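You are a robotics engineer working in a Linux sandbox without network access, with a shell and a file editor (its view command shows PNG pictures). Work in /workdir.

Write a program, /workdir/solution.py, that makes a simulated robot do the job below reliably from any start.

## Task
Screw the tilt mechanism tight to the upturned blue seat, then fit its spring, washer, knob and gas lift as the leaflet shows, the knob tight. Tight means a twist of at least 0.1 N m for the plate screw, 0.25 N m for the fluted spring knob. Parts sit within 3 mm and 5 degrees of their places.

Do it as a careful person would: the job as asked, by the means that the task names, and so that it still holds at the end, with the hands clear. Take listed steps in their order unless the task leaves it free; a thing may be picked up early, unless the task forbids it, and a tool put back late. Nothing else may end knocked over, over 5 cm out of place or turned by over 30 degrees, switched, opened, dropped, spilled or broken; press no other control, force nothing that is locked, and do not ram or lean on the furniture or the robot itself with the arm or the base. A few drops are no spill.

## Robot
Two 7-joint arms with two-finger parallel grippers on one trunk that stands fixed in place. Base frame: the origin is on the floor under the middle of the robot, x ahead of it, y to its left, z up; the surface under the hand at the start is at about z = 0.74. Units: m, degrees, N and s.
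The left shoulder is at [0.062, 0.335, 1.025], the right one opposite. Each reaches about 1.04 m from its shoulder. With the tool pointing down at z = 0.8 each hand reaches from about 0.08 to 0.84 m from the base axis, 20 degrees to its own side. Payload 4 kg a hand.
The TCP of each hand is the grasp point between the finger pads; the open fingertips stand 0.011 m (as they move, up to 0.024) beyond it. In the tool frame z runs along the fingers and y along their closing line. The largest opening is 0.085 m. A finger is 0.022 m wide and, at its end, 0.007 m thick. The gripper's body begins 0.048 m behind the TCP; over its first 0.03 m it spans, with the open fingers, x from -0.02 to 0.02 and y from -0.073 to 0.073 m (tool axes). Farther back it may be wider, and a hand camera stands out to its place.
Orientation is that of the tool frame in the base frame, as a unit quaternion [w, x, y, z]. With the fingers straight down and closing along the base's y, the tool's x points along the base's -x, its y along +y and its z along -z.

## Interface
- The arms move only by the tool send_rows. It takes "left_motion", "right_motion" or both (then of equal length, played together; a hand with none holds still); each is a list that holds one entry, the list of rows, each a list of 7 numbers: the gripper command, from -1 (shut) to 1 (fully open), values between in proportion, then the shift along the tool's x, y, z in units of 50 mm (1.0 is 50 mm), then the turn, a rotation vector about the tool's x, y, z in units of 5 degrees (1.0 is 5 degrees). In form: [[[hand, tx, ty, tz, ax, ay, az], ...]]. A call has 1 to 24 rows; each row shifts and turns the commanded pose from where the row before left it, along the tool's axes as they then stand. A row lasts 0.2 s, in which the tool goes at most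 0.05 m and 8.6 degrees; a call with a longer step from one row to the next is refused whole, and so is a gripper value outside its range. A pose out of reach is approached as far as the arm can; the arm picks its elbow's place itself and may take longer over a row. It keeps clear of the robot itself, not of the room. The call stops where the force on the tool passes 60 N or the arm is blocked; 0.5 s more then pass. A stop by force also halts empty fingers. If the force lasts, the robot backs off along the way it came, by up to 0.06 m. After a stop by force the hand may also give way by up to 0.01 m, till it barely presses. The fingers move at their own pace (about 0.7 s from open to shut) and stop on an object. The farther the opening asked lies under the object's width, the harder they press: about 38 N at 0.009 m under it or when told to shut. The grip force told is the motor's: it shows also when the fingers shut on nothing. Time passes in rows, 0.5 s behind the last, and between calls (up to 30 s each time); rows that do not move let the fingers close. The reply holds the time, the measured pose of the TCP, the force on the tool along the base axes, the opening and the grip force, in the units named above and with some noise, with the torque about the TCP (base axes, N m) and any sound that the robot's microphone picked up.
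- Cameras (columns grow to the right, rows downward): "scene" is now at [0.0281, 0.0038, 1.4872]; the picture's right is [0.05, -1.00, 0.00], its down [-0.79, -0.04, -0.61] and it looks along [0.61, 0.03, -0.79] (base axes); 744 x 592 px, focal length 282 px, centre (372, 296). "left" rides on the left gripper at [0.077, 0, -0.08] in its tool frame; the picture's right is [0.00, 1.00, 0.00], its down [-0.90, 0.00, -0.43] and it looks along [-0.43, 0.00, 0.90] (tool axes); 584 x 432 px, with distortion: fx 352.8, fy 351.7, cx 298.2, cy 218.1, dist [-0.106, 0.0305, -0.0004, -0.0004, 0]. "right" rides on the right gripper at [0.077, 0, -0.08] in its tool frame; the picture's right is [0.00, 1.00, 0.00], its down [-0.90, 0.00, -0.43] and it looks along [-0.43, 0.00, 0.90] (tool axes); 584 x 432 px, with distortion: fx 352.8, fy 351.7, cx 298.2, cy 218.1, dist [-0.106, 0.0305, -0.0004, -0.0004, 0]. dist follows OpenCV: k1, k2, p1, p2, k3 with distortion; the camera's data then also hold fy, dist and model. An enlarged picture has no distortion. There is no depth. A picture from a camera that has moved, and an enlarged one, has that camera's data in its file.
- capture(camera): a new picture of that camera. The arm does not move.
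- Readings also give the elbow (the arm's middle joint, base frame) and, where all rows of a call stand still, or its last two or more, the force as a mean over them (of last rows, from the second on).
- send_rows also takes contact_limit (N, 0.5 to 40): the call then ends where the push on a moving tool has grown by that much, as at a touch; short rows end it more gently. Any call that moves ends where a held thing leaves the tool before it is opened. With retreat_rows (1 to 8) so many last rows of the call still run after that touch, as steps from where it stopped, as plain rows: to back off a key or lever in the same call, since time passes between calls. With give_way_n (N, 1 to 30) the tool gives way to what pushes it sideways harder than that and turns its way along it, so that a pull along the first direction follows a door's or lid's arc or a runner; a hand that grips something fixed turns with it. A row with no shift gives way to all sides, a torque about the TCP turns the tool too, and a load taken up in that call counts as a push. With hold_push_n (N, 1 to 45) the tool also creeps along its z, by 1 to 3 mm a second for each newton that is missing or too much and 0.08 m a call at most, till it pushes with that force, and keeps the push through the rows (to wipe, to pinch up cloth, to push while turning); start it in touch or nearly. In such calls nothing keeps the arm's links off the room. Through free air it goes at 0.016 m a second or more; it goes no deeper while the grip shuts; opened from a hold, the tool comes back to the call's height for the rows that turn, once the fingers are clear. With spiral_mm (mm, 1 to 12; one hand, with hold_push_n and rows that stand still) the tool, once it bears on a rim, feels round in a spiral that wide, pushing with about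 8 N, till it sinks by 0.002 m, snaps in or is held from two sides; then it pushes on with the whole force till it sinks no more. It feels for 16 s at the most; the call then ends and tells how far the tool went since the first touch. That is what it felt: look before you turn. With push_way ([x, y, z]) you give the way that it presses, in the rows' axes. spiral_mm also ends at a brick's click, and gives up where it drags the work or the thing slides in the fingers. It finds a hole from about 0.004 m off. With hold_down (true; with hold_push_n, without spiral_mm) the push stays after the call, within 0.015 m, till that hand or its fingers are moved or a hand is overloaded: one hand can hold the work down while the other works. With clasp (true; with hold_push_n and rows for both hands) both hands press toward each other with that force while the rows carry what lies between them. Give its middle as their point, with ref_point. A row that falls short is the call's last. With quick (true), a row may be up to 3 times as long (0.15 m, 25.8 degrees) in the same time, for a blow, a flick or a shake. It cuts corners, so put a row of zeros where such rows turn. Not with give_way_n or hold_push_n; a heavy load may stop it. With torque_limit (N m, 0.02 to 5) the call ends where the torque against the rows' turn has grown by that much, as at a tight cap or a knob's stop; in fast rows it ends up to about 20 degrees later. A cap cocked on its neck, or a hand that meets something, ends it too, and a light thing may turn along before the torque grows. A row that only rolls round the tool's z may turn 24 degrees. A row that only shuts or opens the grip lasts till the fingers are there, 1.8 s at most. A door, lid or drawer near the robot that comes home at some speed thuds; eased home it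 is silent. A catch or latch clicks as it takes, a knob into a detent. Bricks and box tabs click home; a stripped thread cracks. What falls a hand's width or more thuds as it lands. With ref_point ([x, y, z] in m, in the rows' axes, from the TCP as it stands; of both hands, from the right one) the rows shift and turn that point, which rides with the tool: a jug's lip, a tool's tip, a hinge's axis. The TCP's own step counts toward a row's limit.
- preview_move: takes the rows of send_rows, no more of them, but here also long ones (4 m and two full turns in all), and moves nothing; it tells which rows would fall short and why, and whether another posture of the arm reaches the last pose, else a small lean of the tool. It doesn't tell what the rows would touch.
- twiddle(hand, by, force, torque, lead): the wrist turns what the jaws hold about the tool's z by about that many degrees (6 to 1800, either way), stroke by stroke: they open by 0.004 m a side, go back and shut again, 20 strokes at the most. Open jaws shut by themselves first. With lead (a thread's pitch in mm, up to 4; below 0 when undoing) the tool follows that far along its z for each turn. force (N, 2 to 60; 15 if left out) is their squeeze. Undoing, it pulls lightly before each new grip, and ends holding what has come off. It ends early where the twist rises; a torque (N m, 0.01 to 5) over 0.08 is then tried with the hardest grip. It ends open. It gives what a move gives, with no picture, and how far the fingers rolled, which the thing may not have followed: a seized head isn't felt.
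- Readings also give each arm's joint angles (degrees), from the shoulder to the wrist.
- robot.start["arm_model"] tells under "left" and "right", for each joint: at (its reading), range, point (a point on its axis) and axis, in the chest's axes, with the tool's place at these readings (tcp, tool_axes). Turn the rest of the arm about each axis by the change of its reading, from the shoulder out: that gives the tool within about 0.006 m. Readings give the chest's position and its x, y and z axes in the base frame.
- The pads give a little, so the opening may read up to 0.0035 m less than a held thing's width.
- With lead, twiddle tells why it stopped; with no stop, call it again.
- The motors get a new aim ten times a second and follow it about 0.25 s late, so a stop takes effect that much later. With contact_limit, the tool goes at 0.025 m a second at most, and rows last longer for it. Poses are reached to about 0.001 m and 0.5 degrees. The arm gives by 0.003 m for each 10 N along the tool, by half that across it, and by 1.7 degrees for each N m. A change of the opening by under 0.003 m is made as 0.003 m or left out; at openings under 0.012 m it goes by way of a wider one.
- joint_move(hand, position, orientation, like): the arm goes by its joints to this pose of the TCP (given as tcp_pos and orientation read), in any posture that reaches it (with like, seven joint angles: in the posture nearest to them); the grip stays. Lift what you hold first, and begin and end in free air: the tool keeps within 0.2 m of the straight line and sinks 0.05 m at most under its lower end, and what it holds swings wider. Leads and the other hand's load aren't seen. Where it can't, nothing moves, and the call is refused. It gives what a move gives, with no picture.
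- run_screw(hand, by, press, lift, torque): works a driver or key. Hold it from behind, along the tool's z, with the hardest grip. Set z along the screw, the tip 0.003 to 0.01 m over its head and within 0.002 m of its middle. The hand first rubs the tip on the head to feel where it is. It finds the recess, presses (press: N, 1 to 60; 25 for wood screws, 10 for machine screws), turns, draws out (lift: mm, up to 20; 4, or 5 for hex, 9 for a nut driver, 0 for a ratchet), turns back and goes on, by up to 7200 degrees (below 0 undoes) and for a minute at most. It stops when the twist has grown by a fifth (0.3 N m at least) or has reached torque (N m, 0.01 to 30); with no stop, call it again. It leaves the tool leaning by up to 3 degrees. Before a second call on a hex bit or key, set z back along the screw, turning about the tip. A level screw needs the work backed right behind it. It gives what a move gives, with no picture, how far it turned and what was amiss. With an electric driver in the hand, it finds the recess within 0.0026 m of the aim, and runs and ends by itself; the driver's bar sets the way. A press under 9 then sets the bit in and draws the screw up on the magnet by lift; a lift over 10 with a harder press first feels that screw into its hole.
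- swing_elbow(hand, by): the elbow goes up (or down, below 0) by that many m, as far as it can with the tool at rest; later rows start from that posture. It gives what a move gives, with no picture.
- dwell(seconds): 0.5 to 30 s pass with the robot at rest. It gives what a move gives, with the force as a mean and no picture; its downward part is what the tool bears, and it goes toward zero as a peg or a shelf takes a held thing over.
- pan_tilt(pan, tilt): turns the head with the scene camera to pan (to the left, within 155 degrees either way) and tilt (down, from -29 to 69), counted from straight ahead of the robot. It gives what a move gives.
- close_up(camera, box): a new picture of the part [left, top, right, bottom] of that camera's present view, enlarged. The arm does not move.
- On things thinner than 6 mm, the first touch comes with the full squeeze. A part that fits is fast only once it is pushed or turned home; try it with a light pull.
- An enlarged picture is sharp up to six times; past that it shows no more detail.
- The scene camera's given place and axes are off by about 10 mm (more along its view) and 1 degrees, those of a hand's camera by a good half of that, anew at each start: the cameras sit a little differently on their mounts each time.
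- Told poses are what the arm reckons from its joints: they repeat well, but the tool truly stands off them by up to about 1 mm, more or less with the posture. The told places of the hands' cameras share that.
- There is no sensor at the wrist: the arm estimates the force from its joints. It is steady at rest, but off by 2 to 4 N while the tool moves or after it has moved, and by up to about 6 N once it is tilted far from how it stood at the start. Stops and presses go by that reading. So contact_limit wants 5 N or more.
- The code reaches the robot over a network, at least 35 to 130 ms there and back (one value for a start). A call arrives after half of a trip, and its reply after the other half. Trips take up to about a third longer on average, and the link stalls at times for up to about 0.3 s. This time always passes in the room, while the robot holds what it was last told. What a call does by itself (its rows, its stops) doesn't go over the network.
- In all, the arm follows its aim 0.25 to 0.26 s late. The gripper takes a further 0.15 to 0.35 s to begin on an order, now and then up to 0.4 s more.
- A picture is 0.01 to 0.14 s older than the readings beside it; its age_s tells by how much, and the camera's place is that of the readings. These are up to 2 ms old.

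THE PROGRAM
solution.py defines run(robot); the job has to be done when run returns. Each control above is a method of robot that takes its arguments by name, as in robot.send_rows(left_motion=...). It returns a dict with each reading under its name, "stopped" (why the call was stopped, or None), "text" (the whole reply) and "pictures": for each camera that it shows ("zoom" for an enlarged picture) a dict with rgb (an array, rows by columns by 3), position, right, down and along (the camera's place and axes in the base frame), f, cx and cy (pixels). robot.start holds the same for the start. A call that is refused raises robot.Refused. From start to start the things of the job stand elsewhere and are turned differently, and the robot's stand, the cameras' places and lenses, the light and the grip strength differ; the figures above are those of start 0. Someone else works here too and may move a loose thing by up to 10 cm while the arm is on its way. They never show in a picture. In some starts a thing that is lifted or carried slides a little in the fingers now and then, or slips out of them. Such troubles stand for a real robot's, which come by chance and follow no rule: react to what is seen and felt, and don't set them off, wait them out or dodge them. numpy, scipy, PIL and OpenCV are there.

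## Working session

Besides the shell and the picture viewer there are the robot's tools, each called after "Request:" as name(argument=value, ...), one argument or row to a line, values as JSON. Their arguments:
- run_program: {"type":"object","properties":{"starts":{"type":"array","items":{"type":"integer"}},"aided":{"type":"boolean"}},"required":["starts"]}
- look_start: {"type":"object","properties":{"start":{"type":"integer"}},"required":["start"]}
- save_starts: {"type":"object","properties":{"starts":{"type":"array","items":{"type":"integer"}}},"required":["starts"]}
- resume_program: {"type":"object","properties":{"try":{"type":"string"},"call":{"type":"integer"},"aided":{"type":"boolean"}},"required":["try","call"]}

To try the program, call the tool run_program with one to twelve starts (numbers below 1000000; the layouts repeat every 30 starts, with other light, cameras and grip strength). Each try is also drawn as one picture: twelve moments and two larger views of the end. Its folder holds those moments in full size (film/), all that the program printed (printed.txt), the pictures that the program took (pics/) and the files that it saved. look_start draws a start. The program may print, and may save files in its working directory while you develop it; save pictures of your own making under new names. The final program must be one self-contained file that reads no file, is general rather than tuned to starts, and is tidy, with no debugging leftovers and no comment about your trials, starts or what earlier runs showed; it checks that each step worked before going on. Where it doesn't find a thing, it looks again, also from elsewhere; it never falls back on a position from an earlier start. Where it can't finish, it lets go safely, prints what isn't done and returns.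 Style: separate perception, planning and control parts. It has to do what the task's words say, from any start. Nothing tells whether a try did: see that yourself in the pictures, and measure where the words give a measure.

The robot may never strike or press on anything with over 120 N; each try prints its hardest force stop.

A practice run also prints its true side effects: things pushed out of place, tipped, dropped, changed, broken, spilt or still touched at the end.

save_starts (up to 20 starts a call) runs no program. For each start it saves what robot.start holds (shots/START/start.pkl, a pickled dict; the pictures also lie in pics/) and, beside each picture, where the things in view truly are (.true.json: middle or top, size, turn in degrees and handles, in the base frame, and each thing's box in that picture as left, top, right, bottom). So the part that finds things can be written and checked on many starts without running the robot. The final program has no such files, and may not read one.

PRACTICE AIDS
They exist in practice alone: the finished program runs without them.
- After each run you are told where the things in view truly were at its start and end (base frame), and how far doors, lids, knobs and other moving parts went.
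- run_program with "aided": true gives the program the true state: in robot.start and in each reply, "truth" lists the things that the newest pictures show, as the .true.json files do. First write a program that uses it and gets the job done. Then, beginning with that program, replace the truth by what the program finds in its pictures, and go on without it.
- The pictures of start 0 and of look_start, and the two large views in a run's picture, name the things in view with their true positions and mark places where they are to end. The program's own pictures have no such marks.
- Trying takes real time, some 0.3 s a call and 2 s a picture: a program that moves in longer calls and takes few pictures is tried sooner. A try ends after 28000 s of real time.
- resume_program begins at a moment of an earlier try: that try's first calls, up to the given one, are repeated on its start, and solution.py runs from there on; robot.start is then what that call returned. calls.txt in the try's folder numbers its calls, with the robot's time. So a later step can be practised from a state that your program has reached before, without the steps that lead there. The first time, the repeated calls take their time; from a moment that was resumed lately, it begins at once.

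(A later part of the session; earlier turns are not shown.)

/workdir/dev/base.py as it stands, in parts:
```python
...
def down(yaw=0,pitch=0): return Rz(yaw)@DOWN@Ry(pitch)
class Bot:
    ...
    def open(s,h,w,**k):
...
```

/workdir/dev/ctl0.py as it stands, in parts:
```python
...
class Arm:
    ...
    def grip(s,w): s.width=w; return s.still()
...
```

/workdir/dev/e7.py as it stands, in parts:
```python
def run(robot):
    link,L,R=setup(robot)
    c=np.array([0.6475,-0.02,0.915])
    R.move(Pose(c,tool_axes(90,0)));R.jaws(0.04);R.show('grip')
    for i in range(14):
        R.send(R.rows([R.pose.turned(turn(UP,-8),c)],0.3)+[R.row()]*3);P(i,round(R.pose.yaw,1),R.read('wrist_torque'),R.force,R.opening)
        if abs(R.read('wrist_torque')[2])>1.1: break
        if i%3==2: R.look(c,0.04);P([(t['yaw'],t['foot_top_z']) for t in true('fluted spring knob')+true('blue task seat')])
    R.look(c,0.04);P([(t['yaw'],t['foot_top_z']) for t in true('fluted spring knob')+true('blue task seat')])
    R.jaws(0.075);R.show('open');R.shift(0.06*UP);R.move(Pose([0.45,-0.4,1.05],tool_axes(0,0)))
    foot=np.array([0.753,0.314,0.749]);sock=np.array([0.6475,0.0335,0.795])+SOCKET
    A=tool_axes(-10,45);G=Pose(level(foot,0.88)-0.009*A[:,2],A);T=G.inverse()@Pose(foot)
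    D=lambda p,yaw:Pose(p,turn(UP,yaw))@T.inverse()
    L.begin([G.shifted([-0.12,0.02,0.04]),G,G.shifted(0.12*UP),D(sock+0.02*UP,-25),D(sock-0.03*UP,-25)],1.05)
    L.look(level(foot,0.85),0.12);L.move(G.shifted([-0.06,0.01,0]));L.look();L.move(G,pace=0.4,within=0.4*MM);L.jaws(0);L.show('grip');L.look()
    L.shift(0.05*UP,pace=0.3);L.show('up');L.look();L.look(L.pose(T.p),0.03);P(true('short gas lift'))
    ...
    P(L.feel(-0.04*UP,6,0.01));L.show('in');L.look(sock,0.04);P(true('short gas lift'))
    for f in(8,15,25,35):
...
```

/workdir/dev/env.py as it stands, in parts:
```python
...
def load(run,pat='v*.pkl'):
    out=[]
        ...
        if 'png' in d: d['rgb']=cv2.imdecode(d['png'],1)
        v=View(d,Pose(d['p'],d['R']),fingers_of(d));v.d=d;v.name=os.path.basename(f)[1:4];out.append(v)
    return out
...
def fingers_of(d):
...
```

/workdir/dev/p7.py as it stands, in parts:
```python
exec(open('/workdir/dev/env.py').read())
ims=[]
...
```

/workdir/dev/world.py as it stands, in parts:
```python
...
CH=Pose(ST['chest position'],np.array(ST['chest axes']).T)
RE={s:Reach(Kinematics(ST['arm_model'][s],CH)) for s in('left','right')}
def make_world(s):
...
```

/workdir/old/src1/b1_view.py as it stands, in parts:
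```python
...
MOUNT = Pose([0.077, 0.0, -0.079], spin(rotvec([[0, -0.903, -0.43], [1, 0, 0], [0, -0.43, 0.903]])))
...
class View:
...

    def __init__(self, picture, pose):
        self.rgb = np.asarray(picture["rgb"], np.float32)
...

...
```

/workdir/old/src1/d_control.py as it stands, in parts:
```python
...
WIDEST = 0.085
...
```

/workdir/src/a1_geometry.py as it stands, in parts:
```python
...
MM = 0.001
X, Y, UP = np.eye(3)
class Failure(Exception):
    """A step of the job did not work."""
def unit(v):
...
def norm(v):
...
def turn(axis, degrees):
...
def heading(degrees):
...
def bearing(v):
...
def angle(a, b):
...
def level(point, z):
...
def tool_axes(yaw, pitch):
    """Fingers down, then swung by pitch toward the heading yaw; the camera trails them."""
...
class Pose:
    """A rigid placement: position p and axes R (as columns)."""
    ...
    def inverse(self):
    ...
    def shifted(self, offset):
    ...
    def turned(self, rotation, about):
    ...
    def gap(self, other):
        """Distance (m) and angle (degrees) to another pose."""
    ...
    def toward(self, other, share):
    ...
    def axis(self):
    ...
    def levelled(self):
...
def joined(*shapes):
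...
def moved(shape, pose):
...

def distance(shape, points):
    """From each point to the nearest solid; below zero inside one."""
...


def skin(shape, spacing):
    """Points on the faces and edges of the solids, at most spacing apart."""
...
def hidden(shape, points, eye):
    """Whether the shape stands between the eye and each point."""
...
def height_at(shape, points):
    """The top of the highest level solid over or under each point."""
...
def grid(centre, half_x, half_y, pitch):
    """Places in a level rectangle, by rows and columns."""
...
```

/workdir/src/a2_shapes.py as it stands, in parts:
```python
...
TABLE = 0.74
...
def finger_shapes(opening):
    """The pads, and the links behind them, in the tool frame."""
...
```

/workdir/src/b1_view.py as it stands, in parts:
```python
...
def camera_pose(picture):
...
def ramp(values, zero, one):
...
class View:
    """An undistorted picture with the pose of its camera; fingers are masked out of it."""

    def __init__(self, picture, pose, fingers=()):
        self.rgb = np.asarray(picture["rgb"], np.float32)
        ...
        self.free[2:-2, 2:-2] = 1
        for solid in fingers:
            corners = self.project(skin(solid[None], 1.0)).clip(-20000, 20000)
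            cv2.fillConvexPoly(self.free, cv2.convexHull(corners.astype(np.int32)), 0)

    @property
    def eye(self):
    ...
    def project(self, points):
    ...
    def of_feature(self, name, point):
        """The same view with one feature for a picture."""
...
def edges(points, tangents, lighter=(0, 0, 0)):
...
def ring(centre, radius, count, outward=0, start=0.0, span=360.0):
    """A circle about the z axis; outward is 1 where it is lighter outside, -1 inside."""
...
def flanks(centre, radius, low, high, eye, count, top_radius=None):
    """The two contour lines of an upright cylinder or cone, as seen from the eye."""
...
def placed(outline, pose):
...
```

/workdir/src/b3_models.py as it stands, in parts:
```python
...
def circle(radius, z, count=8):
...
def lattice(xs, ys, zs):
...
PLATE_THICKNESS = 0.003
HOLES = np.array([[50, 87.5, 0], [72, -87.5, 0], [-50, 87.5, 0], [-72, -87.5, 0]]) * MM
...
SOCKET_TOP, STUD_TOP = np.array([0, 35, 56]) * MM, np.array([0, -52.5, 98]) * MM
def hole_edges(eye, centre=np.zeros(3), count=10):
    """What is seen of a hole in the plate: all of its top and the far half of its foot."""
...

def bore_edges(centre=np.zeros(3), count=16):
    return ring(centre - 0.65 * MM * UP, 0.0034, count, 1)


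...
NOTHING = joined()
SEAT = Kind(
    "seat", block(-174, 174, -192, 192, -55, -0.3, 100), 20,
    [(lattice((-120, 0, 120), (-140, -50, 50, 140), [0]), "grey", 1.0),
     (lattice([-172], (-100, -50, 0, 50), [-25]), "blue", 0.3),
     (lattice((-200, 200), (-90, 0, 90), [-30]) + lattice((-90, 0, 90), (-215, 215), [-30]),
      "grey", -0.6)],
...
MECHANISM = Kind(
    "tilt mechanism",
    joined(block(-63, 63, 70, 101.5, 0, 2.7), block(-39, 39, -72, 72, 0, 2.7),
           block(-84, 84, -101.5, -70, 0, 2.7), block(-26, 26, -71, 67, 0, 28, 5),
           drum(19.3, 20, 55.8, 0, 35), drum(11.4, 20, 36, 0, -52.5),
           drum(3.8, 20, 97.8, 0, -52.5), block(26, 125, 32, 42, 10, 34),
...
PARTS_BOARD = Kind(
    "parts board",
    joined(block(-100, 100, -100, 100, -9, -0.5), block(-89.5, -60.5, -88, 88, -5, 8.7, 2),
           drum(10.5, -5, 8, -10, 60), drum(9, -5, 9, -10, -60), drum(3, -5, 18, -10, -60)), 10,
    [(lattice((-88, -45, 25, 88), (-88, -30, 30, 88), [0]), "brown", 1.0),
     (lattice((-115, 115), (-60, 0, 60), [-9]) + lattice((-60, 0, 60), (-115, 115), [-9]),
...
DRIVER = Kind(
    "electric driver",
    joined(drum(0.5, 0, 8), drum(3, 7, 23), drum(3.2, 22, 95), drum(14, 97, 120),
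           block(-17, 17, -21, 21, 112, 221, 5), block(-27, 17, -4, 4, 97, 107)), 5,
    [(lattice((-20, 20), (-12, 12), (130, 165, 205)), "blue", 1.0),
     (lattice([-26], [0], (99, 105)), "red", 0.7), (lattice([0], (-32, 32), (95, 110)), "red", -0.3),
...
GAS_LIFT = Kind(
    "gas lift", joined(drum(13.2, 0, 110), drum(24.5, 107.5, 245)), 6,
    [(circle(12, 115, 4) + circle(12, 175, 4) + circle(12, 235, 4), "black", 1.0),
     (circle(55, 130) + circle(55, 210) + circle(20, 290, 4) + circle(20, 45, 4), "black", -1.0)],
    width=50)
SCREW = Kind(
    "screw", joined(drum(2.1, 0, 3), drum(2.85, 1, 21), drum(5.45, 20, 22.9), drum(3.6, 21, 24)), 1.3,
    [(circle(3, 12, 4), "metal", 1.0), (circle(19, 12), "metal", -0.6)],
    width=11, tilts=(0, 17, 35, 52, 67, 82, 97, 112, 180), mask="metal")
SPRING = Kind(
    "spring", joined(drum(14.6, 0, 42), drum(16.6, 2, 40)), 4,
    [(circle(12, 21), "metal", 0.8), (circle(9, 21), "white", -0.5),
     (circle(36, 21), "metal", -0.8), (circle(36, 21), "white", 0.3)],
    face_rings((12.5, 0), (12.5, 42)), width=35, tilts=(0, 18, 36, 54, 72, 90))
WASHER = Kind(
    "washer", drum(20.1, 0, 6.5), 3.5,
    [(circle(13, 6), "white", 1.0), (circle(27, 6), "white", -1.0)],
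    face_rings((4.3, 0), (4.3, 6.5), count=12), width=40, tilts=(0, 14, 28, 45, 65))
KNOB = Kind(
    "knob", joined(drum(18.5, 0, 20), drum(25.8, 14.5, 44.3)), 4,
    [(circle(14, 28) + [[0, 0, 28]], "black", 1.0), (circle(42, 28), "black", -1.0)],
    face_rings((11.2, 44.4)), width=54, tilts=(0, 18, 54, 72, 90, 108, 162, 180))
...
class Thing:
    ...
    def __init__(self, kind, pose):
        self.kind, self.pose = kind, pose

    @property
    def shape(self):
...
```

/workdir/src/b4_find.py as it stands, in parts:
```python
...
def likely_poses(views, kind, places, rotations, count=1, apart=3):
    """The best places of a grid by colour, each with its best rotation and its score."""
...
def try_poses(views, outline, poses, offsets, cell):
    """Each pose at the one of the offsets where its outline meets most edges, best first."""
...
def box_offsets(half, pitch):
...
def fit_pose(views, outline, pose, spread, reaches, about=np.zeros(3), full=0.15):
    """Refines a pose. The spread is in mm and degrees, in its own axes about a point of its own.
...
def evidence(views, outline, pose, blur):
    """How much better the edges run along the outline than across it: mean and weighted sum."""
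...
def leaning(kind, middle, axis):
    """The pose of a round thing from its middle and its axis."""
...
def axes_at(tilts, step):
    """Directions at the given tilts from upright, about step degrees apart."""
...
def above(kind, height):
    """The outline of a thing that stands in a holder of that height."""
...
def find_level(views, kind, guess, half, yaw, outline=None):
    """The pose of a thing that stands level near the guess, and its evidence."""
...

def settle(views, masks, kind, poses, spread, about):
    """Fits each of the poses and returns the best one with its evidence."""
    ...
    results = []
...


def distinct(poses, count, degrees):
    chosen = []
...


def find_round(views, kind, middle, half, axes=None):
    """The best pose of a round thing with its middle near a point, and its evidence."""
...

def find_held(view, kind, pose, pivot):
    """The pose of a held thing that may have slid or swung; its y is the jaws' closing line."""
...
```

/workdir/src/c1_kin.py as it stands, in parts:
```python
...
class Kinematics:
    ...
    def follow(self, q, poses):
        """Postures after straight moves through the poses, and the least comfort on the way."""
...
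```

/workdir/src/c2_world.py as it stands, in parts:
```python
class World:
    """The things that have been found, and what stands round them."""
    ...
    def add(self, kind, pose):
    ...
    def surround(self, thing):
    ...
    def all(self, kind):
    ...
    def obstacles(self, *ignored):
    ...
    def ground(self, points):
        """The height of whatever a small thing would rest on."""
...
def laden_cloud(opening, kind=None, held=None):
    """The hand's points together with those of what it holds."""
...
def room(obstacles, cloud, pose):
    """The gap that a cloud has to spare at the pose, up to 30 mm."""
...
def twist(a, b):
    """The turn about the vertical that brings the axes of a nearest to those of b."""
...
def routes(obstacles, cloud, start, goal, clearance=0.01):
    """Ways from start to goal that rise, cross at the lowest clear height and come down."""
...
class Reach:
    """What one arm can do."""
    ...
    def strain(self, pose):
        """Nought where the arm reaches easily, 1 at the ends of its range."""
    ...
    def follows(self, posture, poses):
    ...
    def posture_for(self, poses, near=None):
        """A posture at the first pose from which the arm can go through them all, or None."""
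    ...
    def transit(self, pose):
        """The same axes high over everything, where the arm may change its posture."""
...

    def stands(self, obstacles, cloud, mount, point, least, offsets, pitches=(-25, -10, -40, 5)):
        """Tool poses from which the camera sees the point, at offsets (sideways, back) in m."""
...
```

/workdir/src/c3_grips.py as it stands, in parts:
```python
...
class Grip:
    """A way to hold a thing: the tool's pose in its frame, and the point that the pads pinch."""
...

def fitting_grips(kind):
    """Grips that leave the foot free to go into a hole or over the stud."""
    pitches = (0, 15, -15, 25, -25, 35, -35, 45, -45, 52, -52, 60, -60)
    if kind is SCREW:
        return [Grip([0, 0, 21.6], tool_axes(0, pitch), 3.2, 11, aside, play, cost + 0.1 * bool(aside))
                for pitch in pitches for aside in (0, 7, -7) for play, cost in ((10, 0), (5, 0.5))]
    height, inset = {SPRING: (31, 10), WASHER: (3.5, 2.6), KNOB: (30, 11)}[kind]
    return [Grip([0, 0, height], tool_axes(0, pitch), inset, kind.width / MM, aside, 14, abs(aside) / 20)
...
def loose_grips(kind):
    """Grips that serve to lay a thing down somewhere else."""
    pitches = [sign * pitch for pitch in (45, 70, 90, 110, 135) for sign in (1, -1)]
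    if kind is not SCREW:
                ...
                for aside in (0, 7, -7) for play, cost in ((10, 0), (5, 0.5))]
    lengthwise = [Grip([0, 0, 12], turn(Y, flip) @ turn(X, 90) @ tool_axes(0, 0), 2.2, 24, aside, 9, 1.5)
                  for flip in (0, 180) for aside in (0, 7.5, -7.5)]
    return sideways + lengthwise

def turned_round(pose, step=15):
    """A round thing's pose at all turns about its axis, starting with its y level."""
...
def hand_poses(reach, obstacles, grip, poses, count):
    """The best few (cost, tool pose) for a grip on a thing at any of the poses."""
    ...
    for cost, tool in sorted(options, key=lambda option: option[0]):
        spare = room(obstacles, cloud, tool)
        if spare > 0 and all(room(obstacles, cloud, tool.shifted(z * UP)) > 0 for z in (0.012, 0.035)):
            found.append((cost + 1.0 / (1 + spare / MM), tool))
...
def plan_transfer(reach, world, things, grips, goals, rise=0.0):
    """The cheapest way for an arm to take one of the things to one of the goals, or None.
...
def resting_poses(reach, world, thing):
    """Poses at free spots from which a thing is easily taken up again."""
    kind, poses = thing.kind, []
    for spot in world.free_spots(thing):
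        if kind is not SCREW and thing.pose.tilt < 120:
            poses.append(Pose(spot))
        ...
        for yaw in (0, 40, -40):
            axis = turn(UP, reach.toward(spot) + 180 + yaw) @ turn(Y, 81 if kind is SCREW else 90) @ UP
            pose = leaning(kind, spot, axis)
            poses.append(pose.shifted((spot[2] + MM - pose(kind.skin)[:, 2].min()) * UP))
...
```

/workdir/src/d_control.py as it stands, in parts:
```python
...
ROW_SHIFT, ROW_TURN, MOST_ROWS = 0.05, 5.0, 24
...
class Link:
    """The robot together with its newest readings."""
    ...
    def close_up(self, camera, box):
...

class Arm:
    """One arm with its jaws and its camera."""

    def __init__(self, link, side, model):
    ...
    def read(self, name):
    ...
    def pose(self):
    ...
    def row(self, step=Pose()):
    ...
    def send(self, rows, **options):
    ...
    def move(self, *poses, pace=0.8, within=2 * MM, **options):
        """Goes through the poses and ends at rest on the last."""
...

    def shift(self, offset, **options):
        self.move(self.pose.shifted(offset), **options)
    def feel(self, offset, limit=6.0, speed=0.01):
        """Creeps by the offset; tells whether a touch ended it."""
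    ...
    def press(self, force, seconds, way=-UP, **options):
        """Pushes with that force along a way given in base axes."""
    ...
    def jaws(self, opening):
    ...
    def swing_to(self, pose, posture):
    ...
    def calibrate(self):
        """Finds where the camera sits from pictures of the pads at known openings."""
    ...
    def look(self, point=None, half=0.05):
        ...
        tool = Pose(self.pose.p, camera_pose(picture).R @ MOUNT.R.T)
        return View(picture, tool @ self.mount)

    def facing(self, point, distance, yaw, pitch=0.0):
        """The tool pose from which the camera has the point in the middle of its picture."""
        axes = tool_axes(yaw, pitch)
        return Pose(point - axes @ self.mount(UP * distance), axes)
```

View /workdir/pics/s.png

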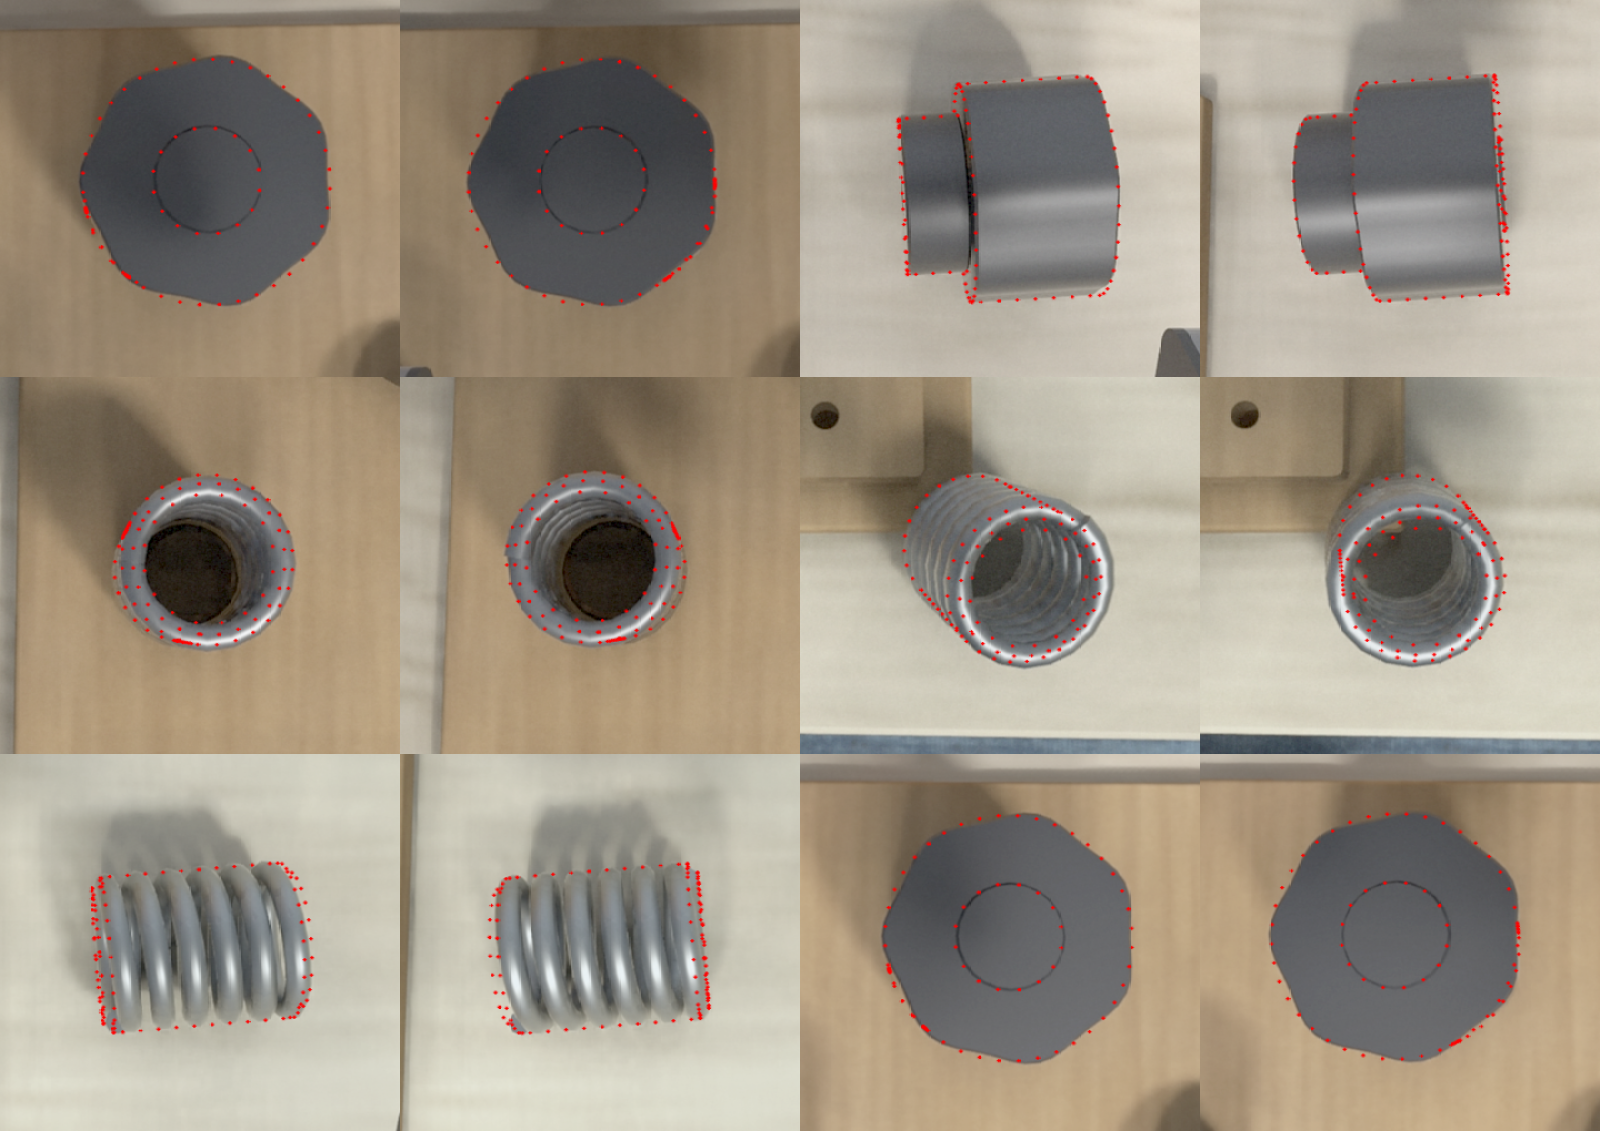

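```bash
cd /workdir && sed -i 's/joined(drum(14.6, 0, 42), drum(16.6, 2, 40))/joined(drum(14.6, 0, 41.5), drum(17, 2.3, 39.2))/; s/face_rings((12.5, 0), (12.5, 42))/face_rings((12, 0), (12, 41.5))/' src/b3_models.py && cat > dev/q1.py <<'E'
exec(open('/workdir/dev/world.py').read())
def pitch(t): return round(np.degrees(np.arcsin(-t.R[2,0])))
def desc(o): return '-' if o is None else '%.1f(%d>%d)'%(o.cost,pitch(o.take),pitch(o.leave))
G=fitting_grips(SCREW)
for s in [int(a) for a in sys.argv[1:]] or (0,3,7,9,13,19,20,23,25,28):
    w=make_world(s);M=w.all(MECHANISM)[0].pose;t0=time.time()
    for k,t in enumerate(w.all(SCREW)):
        out=[desc(plan_transfer(RE['right'],w,[t],G,[Pose(M(h)-0.004*UP)],0.025)) for h in HOLES]
        if out.count('-')>2: out+=['rest',desc(plan_transfer(RE['right'],w,[t],loose_grips(SCREW),resting_poses(RE['right'],w,t),0.01))]
        print(s,k,round(t.pose.tilt),round(bearing(t.pose.axis)),*out,'%.0fs'%(time.time()-t0),flush=True)
E
(timeout 500 python3 dev/q1.py 0 3 7 9 13 > /tmp/a.txt 2>&1 &  timeout 500 python3 dev/q1.py 19 20 23 25 28 > /tmp/b.txt 2>&1; wait); cat /tmp/a.txt /tmp/b.txt
```

```text
0 0 114 167 - - - - rest 1.2(-4>29) 1s
0 1 85 -25 - - - - rest 1.9(5>9) 2s
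0 2 79 137 - - - - rest 1.0(-9>-11) 4s
0 3 82 93 - - - - rest - 5s
3 0 81 -143 - - - - rest 0.6(9>9) 1s
3 1 81 76 - 3.0(-36>45) 3.1(-36>45) 2.8(-36>45) 3s
3 2 1 -134 1.4(24>25) 0.9(14>15) 0.9(14>15) 0.2(1>0) 9s
3 3 52 37 - - - - rest 4.8(3>36) 12s
7 0 115 -159 - - - - rest 1.3(-5>29) 1s
7 1 77 -137 - 7.7(13>-60) 7.7(13>-60) 7.5(13>-60) 3s
7 2 81 -122 - - - - rest 1.9(-11>-11) 5s
7 3 76 75 3.2(16>-60) 2.6(-16>60) 2.7(16>-60) 2.6(16>-60) 6s
9 0 58 106 - 2.2(-23>35) 2.1(-23>35) 2.0(-23>35) 3s
9 1 81 -145 - - - - rest 0.6(9>9) 10s
9 2 81 -19 - - - - rest 1.1(9>9) 17s
9 3 74 113 - - - - rest 1.9(-4>-11) 18s
13 0 81 95 - - - - rest - 1s
13 1 110 126 - - - - rest 2.4(-1>29) 2s
13 2 79 112 - - - - rest - 4s
13 3 80 -44 - 3.4(-45>35) 3.3(-45>35) 3.2(45>-35) 5s
19 0 80 -100 3.1(45>-35) 3.0(-45>35) 2.7(-45>35) 2.6(45>-35) 2s
19 1 86 -52 - - - - rest 1.7(4>9) 3s
19 2 112 158 - - - - rest 1.4(-2>29) 4s
19 3 80 117 - - - - rest 0.6(-10>-11) 6s
20 0 81 -108 - - - - rest - 1s
20 1 179 -69 - - - - rest - 2s
20 2 81 -166 3.2(-56>25) 3.0(-46>35) 3.0(-46>35) 2.8(-46>35) 4s
20 3 179 162 - - - - rest - 5s
23 0 80 -95 - - - - rest - 1s
23 1 78 -98 - - - - rest - 2s
23 2 81 17 - - - - rest 1.7(9>9) 3s
23 3 107 -123 - 4.8(-62>45) 4.8(-62>45) 4.5(-62>45) 4s
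25 0 79 112 - - - - rest 0.9(-9>-11) 2s
25 1 80 50 - - - - rest 0.9(10>9) 5s
25 2 80 178 - - - - rest - 6s
25 3 8 -114 1.8(-17>-25) 1.1(7>15) 1.2(-7>-15) 0.3(8>0) 11s
28 0 74 1 - - - - rest 1.3(-4>-11) 2s
28 1 179 -6 - - - - rest - 3s
28 2 81 24 - - - - rest 1.6(9>9) 7s
28 3 81 -56 - 3.3(-36>45) 3.2(-36>45) 3.0(-36>45) 9s
```

```bash
cd /workdir && python3 - <<'E'
s=open('src/c3_grips.py').read()
s=s.replace('''    pitches = [sign * pitch for pitch in (45, 70, 90, 110, 135) for sign in (1, -1)]''','''    pitches = [sign * pitch for pitch in (45, 60, 75, 90, 110, 135, 160) for sign in (1, -1)]''')
s=s.replace('''    lengthwise = [Grip([0, 0, 12], turn(Y, flip) @ turn(X, 90) @ tool_axes(0, 0), 2.2, 24, aside, 9, 1.5)
                  for flip in (0, 180) for aside in (0, 7.5, -7.5)]
    return sideways + lengthwise''','''    lengthwise = [Grip([0, 0, 12], turn(X, roll) @ tool_axes(yaw, 0), 3.4, 24.5, aside, 8, 1.5)
                  for roll in (81, 90) for yaw in (0, 180) for aside in (0, 8, -8)]
    return lengthwise + [grip for grip in sideways if room(
        kind.shape, laden_cloud(grip.width + MM), grip.tool) > 0]''')
s=s.replace('''        spare = room(obstacles, cloud, tool)
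''','''        spare = room(obstacles, cloud, tool.shifted(1.2 * MM * UP))
''')
s=s.replace('''            axis = turn(UP, reach.toward(spot) + 180 + yaw) @ turn(Y, 81 if kind is SCREW else 90) @ UP
''','''            axis = turn(UP, reach.toward(spot) + 180 + yaw) @ turn(Y, tilt) @ UP
''')
s=s.replace('''    kind, poses = thing.kind, []
''','''    kind, poses = thing.kind, []
    tilt = 90 if kind is not SCREW else np.clip(thing.pose.tilt - 55, 81, None)
''')
open('src/c3_grips.py','w').write(s)
E
cat > dev/q2.py <<'E'
exec(open('/workdir/dev/world.py').read())
for seat in ((.648,.175),(.683,.14),(.718,.105),(.648,.105)):
    w=World();M=Pose([*seat,.795]);w.surround(w.add(SEAT,M));w.add(MECHANISM,M);w.add(GAS_LIFT,Pose(M([.105,.28,-.046])));O=w.obstacles();R=RE['right']
    print(seat)
    for pitch in(25,35,45,-25,-35,-45,-52,-60):
        g=Grip([0,0,21.6],tool_axes(0,pitch),3.2,11,7*np.sign(pitch));out=[]
        g2=Grip([0,0,21.6],tool_axes(0,pitch),3.2,11,-7*np.sign(pitch))
        for p in turned_round(Pose(M(HOLES[0])-.004*UP)):
            t=p@g.tool
            if R.strain(t)<1.15: out.append('%d:%.1f/%.0f/%.0f'%(bearing(t.axis),R.strain(t),1000*room(O,laden_cloud(g.opening),t),1000*room(O,laden_cloud(g.opening),p@g2.tool)))
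        print('  ',pitch,*sorted(out,key=lambda a:int(a.split(':')[0])))
E
python3 dev/q2.py | head -27
```

```text
(0.648, 0.175)
   25
   35 15:1.0/2/-6 29:0.8/4/-6 45:0.7/7/-5 59:0.8/2/-6 75:1.1/-7/-7
   45 0:1.0/-6/-11 15:0.6/-6/-16 29:0.3/-4/-14 45:0.2/-1/-11 59:0.4/-9/-19 75:0.7/-9/-19
   -25
   -35 15:1.0/2/-6 30:0.8/4/-6 45:0.7/7/-5 59:0.8/5/-6 75:1.1/2/-6
   -45 0:1.0/-6/-11 15:0.6/-6/-16 30:0.3/-4/-14 45:0.2/-1/-11 59:0.4/-3/-13 75:0.7/-6/-16
   -52 0:0.9/-13/-13 15:0.4/-13/-19 30:0.1/-8/-19 45:0.0/-8/-19 59:0.1/-8/-19 75:0.5/-13/-18 89:1.0/-13/-13
   -60 0:0.7/-15/-15 15:0.2/-19/-18 30:0.0/-17/-17 45:0.0/-15/-17 59:0.0/-17/-19 75:0.3/-17/-19 89:0.9/-15/-16
(0.683, 0.14)
   25
   35 15:1.0/2/-6 29:0.8/4/-6 45:0.7/7/-5 59:0.9/2/-6 75:1.1/-7/-7
   45 0:1.0/-6/-11 15:0.6/-6/-16 29:0.3/-4/-14 45:0.3/-1/-11 59:0.5/-9/-19 75:0.8/-9/-19
   -25
   -35 15:1.0/2/-6 30:0.8/4/-6 45:0.7/7/-5 59:0.9/5/-6 75:1.1/2/-6
   -45 0:1.0/-6/-11 15:0.6/-6/-16 30:0.3/-4/-14 45:0.3/-1/-11 59:0.5/-3/-13 75:0.8/-6/-16
   -52 0:0.8/-13/-13 15:0.3/-13/-19 30:0.0/-8/-19 45:0.0/-8/-19 59:0.2/-8/-19 75:0.6/-13/-18
   -60 0:0.6/-15/-15 15:0.1/-19/-18 30:0.0/-17/-17 45:0.0/-15/-17 59:0.0/-17/-19 75:0.4/-17/-19 89:1.1/-15/-16
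(0.718, 0.105)
   25
   35 15:1.0/2/-6 29:0.8/4/-6 45:0.8/7/-5 59:1.0/2/-6
   45 0:0.9/-6/-11 15:0.5/-6/-16 29:0.3/-4/-14 45:0.4/-1/-11 59:0.6/-9/-19 75:1.0/-9/-19
   -25
   -35 15:1.0/2/-6 30:0.8/4/-6 45:0.8/7/-5 59:1.0/5/-6
   -45 0:0.9/-6/-11 15:0.5/-6/-16 30:0.3/-4/-14 45:0.4/-1/-11 59:0.6/-3/-13 75:1.0/-6/-16
   -52 0:0.7/-13/-13 15:0.3/-13/-19 30:0.1/-8/-19 45:0.1/-8/-19 59:0.3/-8/-19 75:0.8/-13/-18
   -60 0:0.6/-15/-15 15:0.1/-19/-18 30:0.0/-17/-17 45:0.0/-15/-17 59:0.1/-17/-19 75:0.6/-17/-19
```

```bash
cd /workdir && python3 - <<'E'
s=open('src/c3_grips.py').read()
s=s.replace("pitches = (0, 15, -15, 25, -25, 35, -35, 45, -45, 52, -52, 60, -60)","pitches = [0] + [sign * pitch for pitch in (15, 27, 35, 41, 47, 53) for sign in (1, -1)]")
s=s.replace("for aside in (0, 7, -7) for play, cost in ((10, 0), (5, 0.5))]\n    height","for aside in (0, 7.5, -7.5) for play, cost in ((10, 0), (5, 0.5))]\n    height")
s=s.replace("Grip([0, 0, 21.6], tool_axes(0, pitch), 3.2, 11, aside","Grip([0, 0, 21.6], tool_axes(0, pitch), 3.0, 11, aside")
s+='''

def plan_fitting(reaches, world, things, goal, rise):
    """The next move toward having one of the things at the goal: (arm, transfer, whether it ends there).

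    A thing that cannot go there directly is first laid down where it can be taken better.
    """
    kind = things[0].kind

    def cheapest(things, grips, goals, rise):
        plans = [(side, plan_transfer(reach, world, things, grips, goals, rise))
                 for side, reach in reaches.items()]
        return min((plan for plan in plans if plan[1]), key=lambda plan: plan[1].cost, default=None)

    fitting = fitting_grips(kind)
    direct = cheapest(things, fitting, [goal], rise)
    if direct and direct[1].cost < 4.5:
        return *direct, True
    for thing in sorted(things, key=lambda thing: thing.tries):
        poses = [pose for reach in reaches.values() for pose in resting_poses(reach, world, thing)]
        start, useful = thing.pose, []
        for pose in poses:
            thing.pose = pose
            if len(useful) < 3 and (pose.tilt > 85 or cheapest([thing], fitting, [goal], rise)):
                useful.append(pose)
        thing.pose = start
        indirect = useful and cheapest([thing], loose_grips(kind) + fitting, useful, 0.01)
        if indirect and not (direct and thing.tries > 1):
            return *indirect, False
    if direct:
        return *direct, True
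    raise Failure(f"no way was found to take the {kind.name}")
'''
open('src/c3_grips.py','w').write(s)
s=open('src/b3_models.py').read().replace("        self.kind, self.pose = kind, pose\n","        self.kind, self.pose = kind, pose\n        self.tries = 0\n");open('src/b3_models.py','w').write(s)
E
cat > dev/q1.py <<'E'
exec(open('/workdir/dev/world.py').read())
def pitch(t): return round(np.degrees(np.arcsin(-t.R[2,0])))
def desc(o): return '-' if o is None else '%.1f(%d>%d)'%(o.cost,pitch(o.take),pitch(o.leave))
for s in [int(a) for a in sys.argv[1:]] or (0,3,7,9,13,19,20,23,25,28):
    w=make_world(s);M=w.all(MECHANISM)[0].pose;t0=time.time();S=w.all(SCREW);left=list(S);out=[]
    jobs=[(left,Pose(M(HOLES[k])-.004*UP),.025) for k in(0,2,1,3)]+[(w.all(k),Pose(M(STUD_TOP*[1,1,0])+z*UP),.106-z) for k,z in((SPRING,.028),(WASHER,.070),(KNOB,.085))]
    for things,goal,rise in jobs:
        for n in range(4):
            try: side,o,fin=plan_fitting(RE,w,things,goal,rise)
            except Failure as e: out.append('FAIL');break
            t=o.thing;out.append(side[0]+(str(S.index(t)) if t in S else t.kind.name[0])+('' if fin else '~')+desc(o));t.pose=o.leave@o.grip.tool.inverse();t.tries+=1
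            if t.kind is SCREW and not fin: t.pose=leaning(SCREW,level(t.middle,w.ground(t.middle)+.0042),turn(UP,bearing(t.pose.axis))@turn(Y,81)@UP)
            if fin: things.remove(t);break
    print(s,*out,'%.0fs'%(time.time()-t0),flush=True)
E
(timeout 550 python3 dev/q1.py 0 3 7 9 13 > /tmp/a.txt 2>&1 &  timeout 550 python3 dev/q1.py 19 20 23 25 28 > /tmp/b.txt 2>&1; wait); cat /tmp/a.txt /tmp/b.txt
```

```text
0 r0~1.2(-4>29) r03.0(-40>41) r1~2.5(-25>-21) r12.4(-40>41) r2~0.7(-4>-6) r22.4(-46>35) r3~2.1(0>0) r32.3(-40>41) rs0.2(5>0) rw0.4(1>0) rk~2.4(-26>45) rk2.1(-43>47) 28s
3 l21.0(27>27) r12.4(-40>41) r32.6(35>-15) r0~0.7(9>9) r03.1(-34>47) rs0.5(4>0) rw0.6(2>0) rk2.6(-36>53) 18s
7 r33.4(23>-53) r0~1.5(-5>29) r02.4(-40>41) r1~2.5(0>0) r12.7(-40>41) r2~1.7(-6>-6) r22.6(-40>41) rs0.2(5>0) rw0.3(2>0) rk0.4(11>0) 19s
9 l02.0(-43>15) l13.1(34>-47) r2~0.9(9>9) r22.4(-40>41) r3~1.5(1>-6) r32.4(-46>35) ls0.5(-22>-15) rw0.8(-15>-15) lk0.9(23>15) 24s
13 r0~5.6(4>6) l03.1(40>-41) r32.7(-45>35) r1~3.2(-34>-6) r12.5(-46>35) r2~2.3(0>0) r22.3(-46>35) rs0.9(-7>15) rw0.7(14>15) rk0.7(25>15) 56s
19 r02.7(39>-41) r33.5(-33>47) r1~1.7(4>9) r12.4(-40>41) r2~1.3(-2>29) r22.3(-40>41) rs0.4(3>0) rw0.4(15>15) rk0.5(25>15) 14s
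20 r23.0(-54>27) r1~1.6(-46>11) r12.5(-46>35) r3~1.3(-45>11) r32.4(-40>41) FAIL rs0.2(3>0) rw0.3(0>0) rk0.3(10>0) 19s
23 r0~2.5(0>0) l02.8(-54>27) r34.3(-60>47) r2~1.5(-6>-6) r22.5(-40>41) FAIL ls0.7(-18>-15) rw0.9(-27>-27) rk0.8(-27>-27) 67s
25 l30.5(-7>-15) r13.0(-33>47) r0~0.5(-4>-6) r02.5(-46>35) r2~2.1(0>0) r22.7(-40>41) ls0.4(-19>-15) rw0.9(14>15) rk0.8(-4>-15) 31s
28 r0~0.8(1>-6) r1~1.3(-45>11) l12.4(-34>47) r02.3(-46>35) r32.9(-34>47) r22.9(-34>47) rs2.2(-43>47) rw0.6(15>15) rk0.7(26>15) 30s
```

```bash
cd /workdir && python3 - <<'E'
s=open('src/b1_view.py').read()
s=s.replace('''    def __init__(self, picture, pose, fingers=()):''','''    def __init__(self, picture, pose):''')
s=s.replace('''"""An undistorted picture with the pose of its camera; fingers are masked out of it."""''','''"""An undistorted picture with the pose of its camera."""''')
s=s.replace('''        for solid in fingers:
            corners = self.project(skin(solid[None], 1.0)).clip(-20000, 20000)
            cv2.fillConvexPoly(self.free, cv2.convexHull(corners.astype(np.int32)), 0)
''','''
    def without(self, shape):
        """The same view with whatever the shape covers left out."""
        view = copy.copy(self)
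        view.free = self.free.copy()
        for solid in shape:
            corners = self.project(skin(solid[None], solid[15] / 2 or 1.0)).clip(-20000, 20000)
            cv2.fillConvexPoly(view.free, cv2.convexHull(corners.astype(np.int32)), 0)
        return view
''')
open('src/b1_view.py','w').write(s)
s=open('dev/env.py').read().replace("v=View(d,Pose(d['p'],d['R']),fingers_of(d))","v=View(d,Pose(d['p'],d['R'])).without(fingers_of(d))");open('dev/env.py','w').write(s)

s=open('src/a1_geometry.py').read()
s=s.replace('''def distance(shape, points):''','''def grown(shape, margin):
    return shape + np.r_[np.zeros(12), np.full(4, margin)]


def distance(shape, points):''')
open('src/a1_geometry.py','w').write(s)

s=open('src/d_control.py').read()
s=s.replace('''        return View(picture, tool @ self.mount)

    def facing(self, point, distance, yaw, pitch=0.0):
        """The tool pose from which the camera has the point in the middle of its picture."""
        axes = tool_axes(yaw, pitch)
        return Pose(point - axes @ self.mount(UP * distance), axes)
''','''        fingers = grown(joined(*finger_shapes(self.opening)), 0.5 * MM)
        return View(picture, tool @ self.mount).without(moved(fingers, tool))
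''')
s=s.replace('''    def shift(self, offset''','''    def can_follow(self, poses):
        """Whether the robot itself finds straight moves through the poses within reach."""
        marks = [self.pose, *poses][:MOST_ROWS + 1]
        rows = [self.row(a.inverse() @ b) for a, b in zip(marks, marks[1:])]
        try:
            reply = self.link.call("preview_move", **{f"{self.side}_motion": [rows]})
        except Failure:
            return False
        return "would fall short" not in str(reply)

    def shift(self, offset''')
s=s.replace('''

class Arm:''','''
    def overview(self, corners):
        """The scene camera's view of the space between the corners."""
        picture = self.robot.start["pictures"]["scene"]
        view = View(picture, camera_pose(picture))
        uv = view.project(corners).clip(0, view.size)
        picture = self.close_up("scene", np.r_[uv.min(0), uv.max(0)])
        return View(picture, camera_pose(picture))


class Arm:''')
open('src/d_control.py','w').write(s)

s=open('src/b3_models.py').read()
s=s.replace('''        self.tries = 0
''','''        self.sure, self.fitted, self.tries = False, False, 0
''')
s=s.replace('''def bore_edges(''','''def socket_edges(eye):
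    return np.vstack([ring(SOCKET_TOP, 0.0195, 24), ring(SOCKET_TOP, 0.0165, 24),
                      flanks(SOCKET_TOP, 0.0195, 0.034, 0.054, eye, 6)])


def head_edges(eye):
    """The head of an upright screw, whose shank may be out of sight."""
    return np.vstack([ring(0.024 * UP, 0.0036, 14), flanks(np.zeros(3), 0.0055, 0.02, 0.023, eye, 3),
                      ring(0.023 * UP, 0.0053, 12, 0, bearing(eye) + 90, 180),
                      ring(0.020 * UP, 0.0055, 12, 0, bearing(eye) - 90, 180)])


def bore_edges(''')
open('src/b3_models.py','w').write(s)

s=open('src/b4_find.py').read()
i=s.index('def settle');j=s.index('def distinct')
s=s[:i]+'''def find_near(views, outline, pose, half, cell):
    """The pose, shifted by up to half (mm along the base's axes) onto the edges, and its evidence."""
    pose = try_poses(views, outline, [pose], box_offsets(np.array(half) * MM, cell * MM), cell * MM)[0]
    pose, _ = fit_pose(views, outline, pose, np.minimum(half, 1.5), cell * np.array([1.6, 1, 0.6]))
    return pose, evidence(views, outline, pose, 0.3 * cell * MM)[0]


def settle(views, masks, kind, pose, lean):
    """Fits a round thing, first to its silhouette: the pose, its evidence and how much is seen."""
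    step = kind.spacing / MM
    spread = [2 * step, 2 * step, 2 * step if lean else 1, lean, lean, 0]
    for pictures, reaches in ((masks, [1.2, 0.7]), (masks, [0.45]), (views, [0.5, 0.4, 0.27])):
        pose, _ = fit_pose(pictures, kind.outline, pose, spread + [] * 0, step * np.array(reaches),
                           kind.middle)
    fine = evidence(views, kind.outline, pose, 0.12 * kind.spacing)
    coarse = evidence(masks, kind.outline, pose, 0.27 * kind.spacing)
    return pose, (fine[0] + coarse[0]) / 2, (fine[1] + coarse[1]) / 2


'''.replace(" + [] * 0","")+s[j:]
i=s.index('def find_round');j=s.index('def find_held')
s=s[:i]+'''def find_round(views, kind, middle, half, floor=0.0):
    """The best pose of a round thing with its middle near a point, and its evidence.

    Poses that would reach under the floor count for less, and plain upright ones for more.
    """
    masks = [view.of_feature(kind.mask, middle) for view in views] if kind.mask else views
    poses = [leaning(kind, middle, axis) for axis in axes_at(kind.tilts, 15)]
    cell = min(0.8 * kind.spacing, 2 * MM)
    poses = try_poses(masks, kind.outline, poses, box_offsets(half, cell), cell)
    results = [settle(views, masks, kind, pose, 8) for pose in distinct(poses, 6, 14)]
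    if kind is not SCREW:
        upright = leaning(kind, min(results, key=lambda r: r[0].tilt)[0](kind.middle), UP)
        upright.p[2] = max(upright.p[2], floor)
        pose, merit, amount = settle(views, masks, kind, upright, 0)
        results.append((pose, merit, 1.1 * amount))

    def worth(result):
        sunk = floor - result[0](kind.skin)[:, 2].min()
        return result[2] * (1 - 0.3 * ramp(sunk, 3 * MM, 10 * MM))

    return max(results, key=worth)[:2]


'''+s[j:]
open('src/b4_find.py','w').write(s)

s=open('src/c2_world.py').read()
s=s.replace('''    def stands(self''','''    def glimpses(self, obstacles, cloud, mount, carried, points, tool):
        """Two tool poses near the given one from which the points are seen past what is carried."""
        away = -unit(level(tool.R @ mount.p, 0))
        options = itertools.product((0, 0.015, 0.03, 0.045, 0.06), (0, 0.015, 0.03, 0.05),
                                    (0.02, 0.012))
        for back, up, side in sorted(options, key=lambda o: o[0] + 1.2 * o[1] - 2 * o[2]):
            poses = [tool.shifted(back * away + up * UP + s * side * tool.R[:, 1]) for s in (1, -1)]
            if all(room(obstacles, cloud, pose) > 0.003 and self.strain(pose) < 1.1
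                   and not hidden(joined(obstacles, moved(carried, pose)), points, pose(mount.p)).any()
                   for pose in poses):
                return poses
        raise Failure("the place cannot be seen past the hand")

    def stands(self''')
open('src/c2_world.py','w').write(s)

s=open('src/c3_grips.py').read()
s=s.replace('''def fitting_grips(kind):''','''MECHANISM_GRIP = Grip([0, -15, 13], tool_axes(-90, 12), 4.5, 58, play=18)
DRIVER_GRIP = Grip([0, 0, 132], tool_axes(0, 45), 16, 42, play=28)
LIFT_GRIP = Grip([0, 0, 131], tool_axes(0, 45), 12, 49, play=30)


def fitting_grips(kind):''')
s+='''

def plan_turn(reach, obstacles, grip, pose, rise, turns=None):
    """The easiest tool pose for a grip on an upright thing that may face any way."""
    for _, tool in hand_poses(reach, obstacles, grip, turns or turned_round(pose), 8):
        if reach.posture_for([tool.shifted(rise * UP), tool]) is not None:
            return tool
    raise Failure("the place is out of reach")


def plan_stroke(reaches, obstacles, knob):
    """The arm, the grip and the tool poses of a long clockwise stroke round the knob's axis."""
    for pitch, span in ((0, 150), (-12, 120), (-20, 120), (12, 90), (-28, 90), (20, 60), (-36, 60)):
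        grip = Grip([0, 0, 30], tool_axes(0, pitch), 11, 53, play=15)
        strokes = [(side, [Pose(knob, turn(UP, first - a)) @ grip.tool for a in range(0, span + 1, 30)])
                   for side in reaches for first in range(0, 360, 20)]
        strokes.sort(key=lambda stroke: max(map(reaches[stroke[0]].strain, stroke[1])))
        for side, poses in strokes:
            if (max(map(reaches[side].strain, poses)) < 0.9
                    and all(room(obstacles, laden_cloud(grip.opening), pose) > 0 for pose in poses)
                    and reaches[side].posture_for([poses[0].shifted(0.04 * UP), *poses]) is not None):
                return side, grip, poses
    raise Failure("the knob is out of reach")
'''
open('src/c3_grips.py','w').write(s)
E
cat > src/e_worker.py <<'E'


class Worker:
    """An arm that knows the world: it travels, looks at things, takes them and puts them down."""

    HOPS = [radius * MM * heading(a) for radius, step in ((0, 360), (1.5, 60), (2.9, 36))
            for a in range(0, 360, step)]

    def __init__(self, arm, world):
        self.arm, self.world = arm, world
        self.reach = Reach(arm.kinematics)
        self.load = self.grip = self.held = self.source = None
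        self.parked = False

    @property
    def obstacles(self):
        return self.world.obstacles(self.load)

    @property
    def cloud(self):
        return laden_cloud(self.arm.opening, self.load and self.load.kind, self.held)

    @property
    def holding(self):
        return self.load is not None and abs(self.arm.opening - self.grip.width) < 4.5 * MM

    # ---- Travelling ----

    def travel(self, goal, then=()):
        """Goes round all obstacles to the goal, in a posture that suits the poses to follow."""
        self.parked = False
        if self._go(goal, then):
            return
        high = self.reach.transit(goal)
        for poses, route in itertools.product((then, then[:1], ()),
                                              routes(self.obstacles, self.cloud, high, goal)):
            posture = self.reach.posture_for([high, *route, *poses], self.arm.posture)
            if posture is not None:
                self._rise()
                self.arm.swing_to(high, posture)
                if self._go(goal, (), strict=False):
                    return
        raise Failure(f"the {self.arm.side} arm finds no way")

    def _go(self, goal, then, strict=True):
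        arm, pace = self.arm, 0.6 if self.load else 0.85
        for route in routes(self.obstacles, self.cloud, arm.pose, goal):
            easy = not strict or self.reach.follows(arm.posture, [arm.pose, *route, *then])
            if easy and arm.can_follow(route) and (not then or arm.can_follow([*route, *then])):
                for leg in (route[:1], route[1:-1], route[-1:]):
                    if any(np.array(arm.pose.gap(leg[-1])) > (MM, 0.5)):
                        arm.move(*leg, pace=pace)
                return True
        return False

    def _rise(self):
        pose = self.arm.pose
        upright = Pose(pose.p, tool_axes(twist(Pose(R=tool_axes(0, 0)), pose), 0))
        if pose.p[2] < 1.09 and not any(
                self._go(goal, (), strict=False) for goal in (
                    self.reach.transit(pose), Pose(level(pose.p, 1.1), pose.R),
                    self.reach.transit(upright))):
            raise Failure(f"the {self.arm.side} arm cannot rise")

    def park(self):
        if not self.parked:
            side = np.sign(self.arm.kinematics.shoulder[1])
            self.travel(Pose([0.40, 0.47 * side, 1.14], tool_axes(180, -10)))
            self.parked = True

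    # ---- Looking ----

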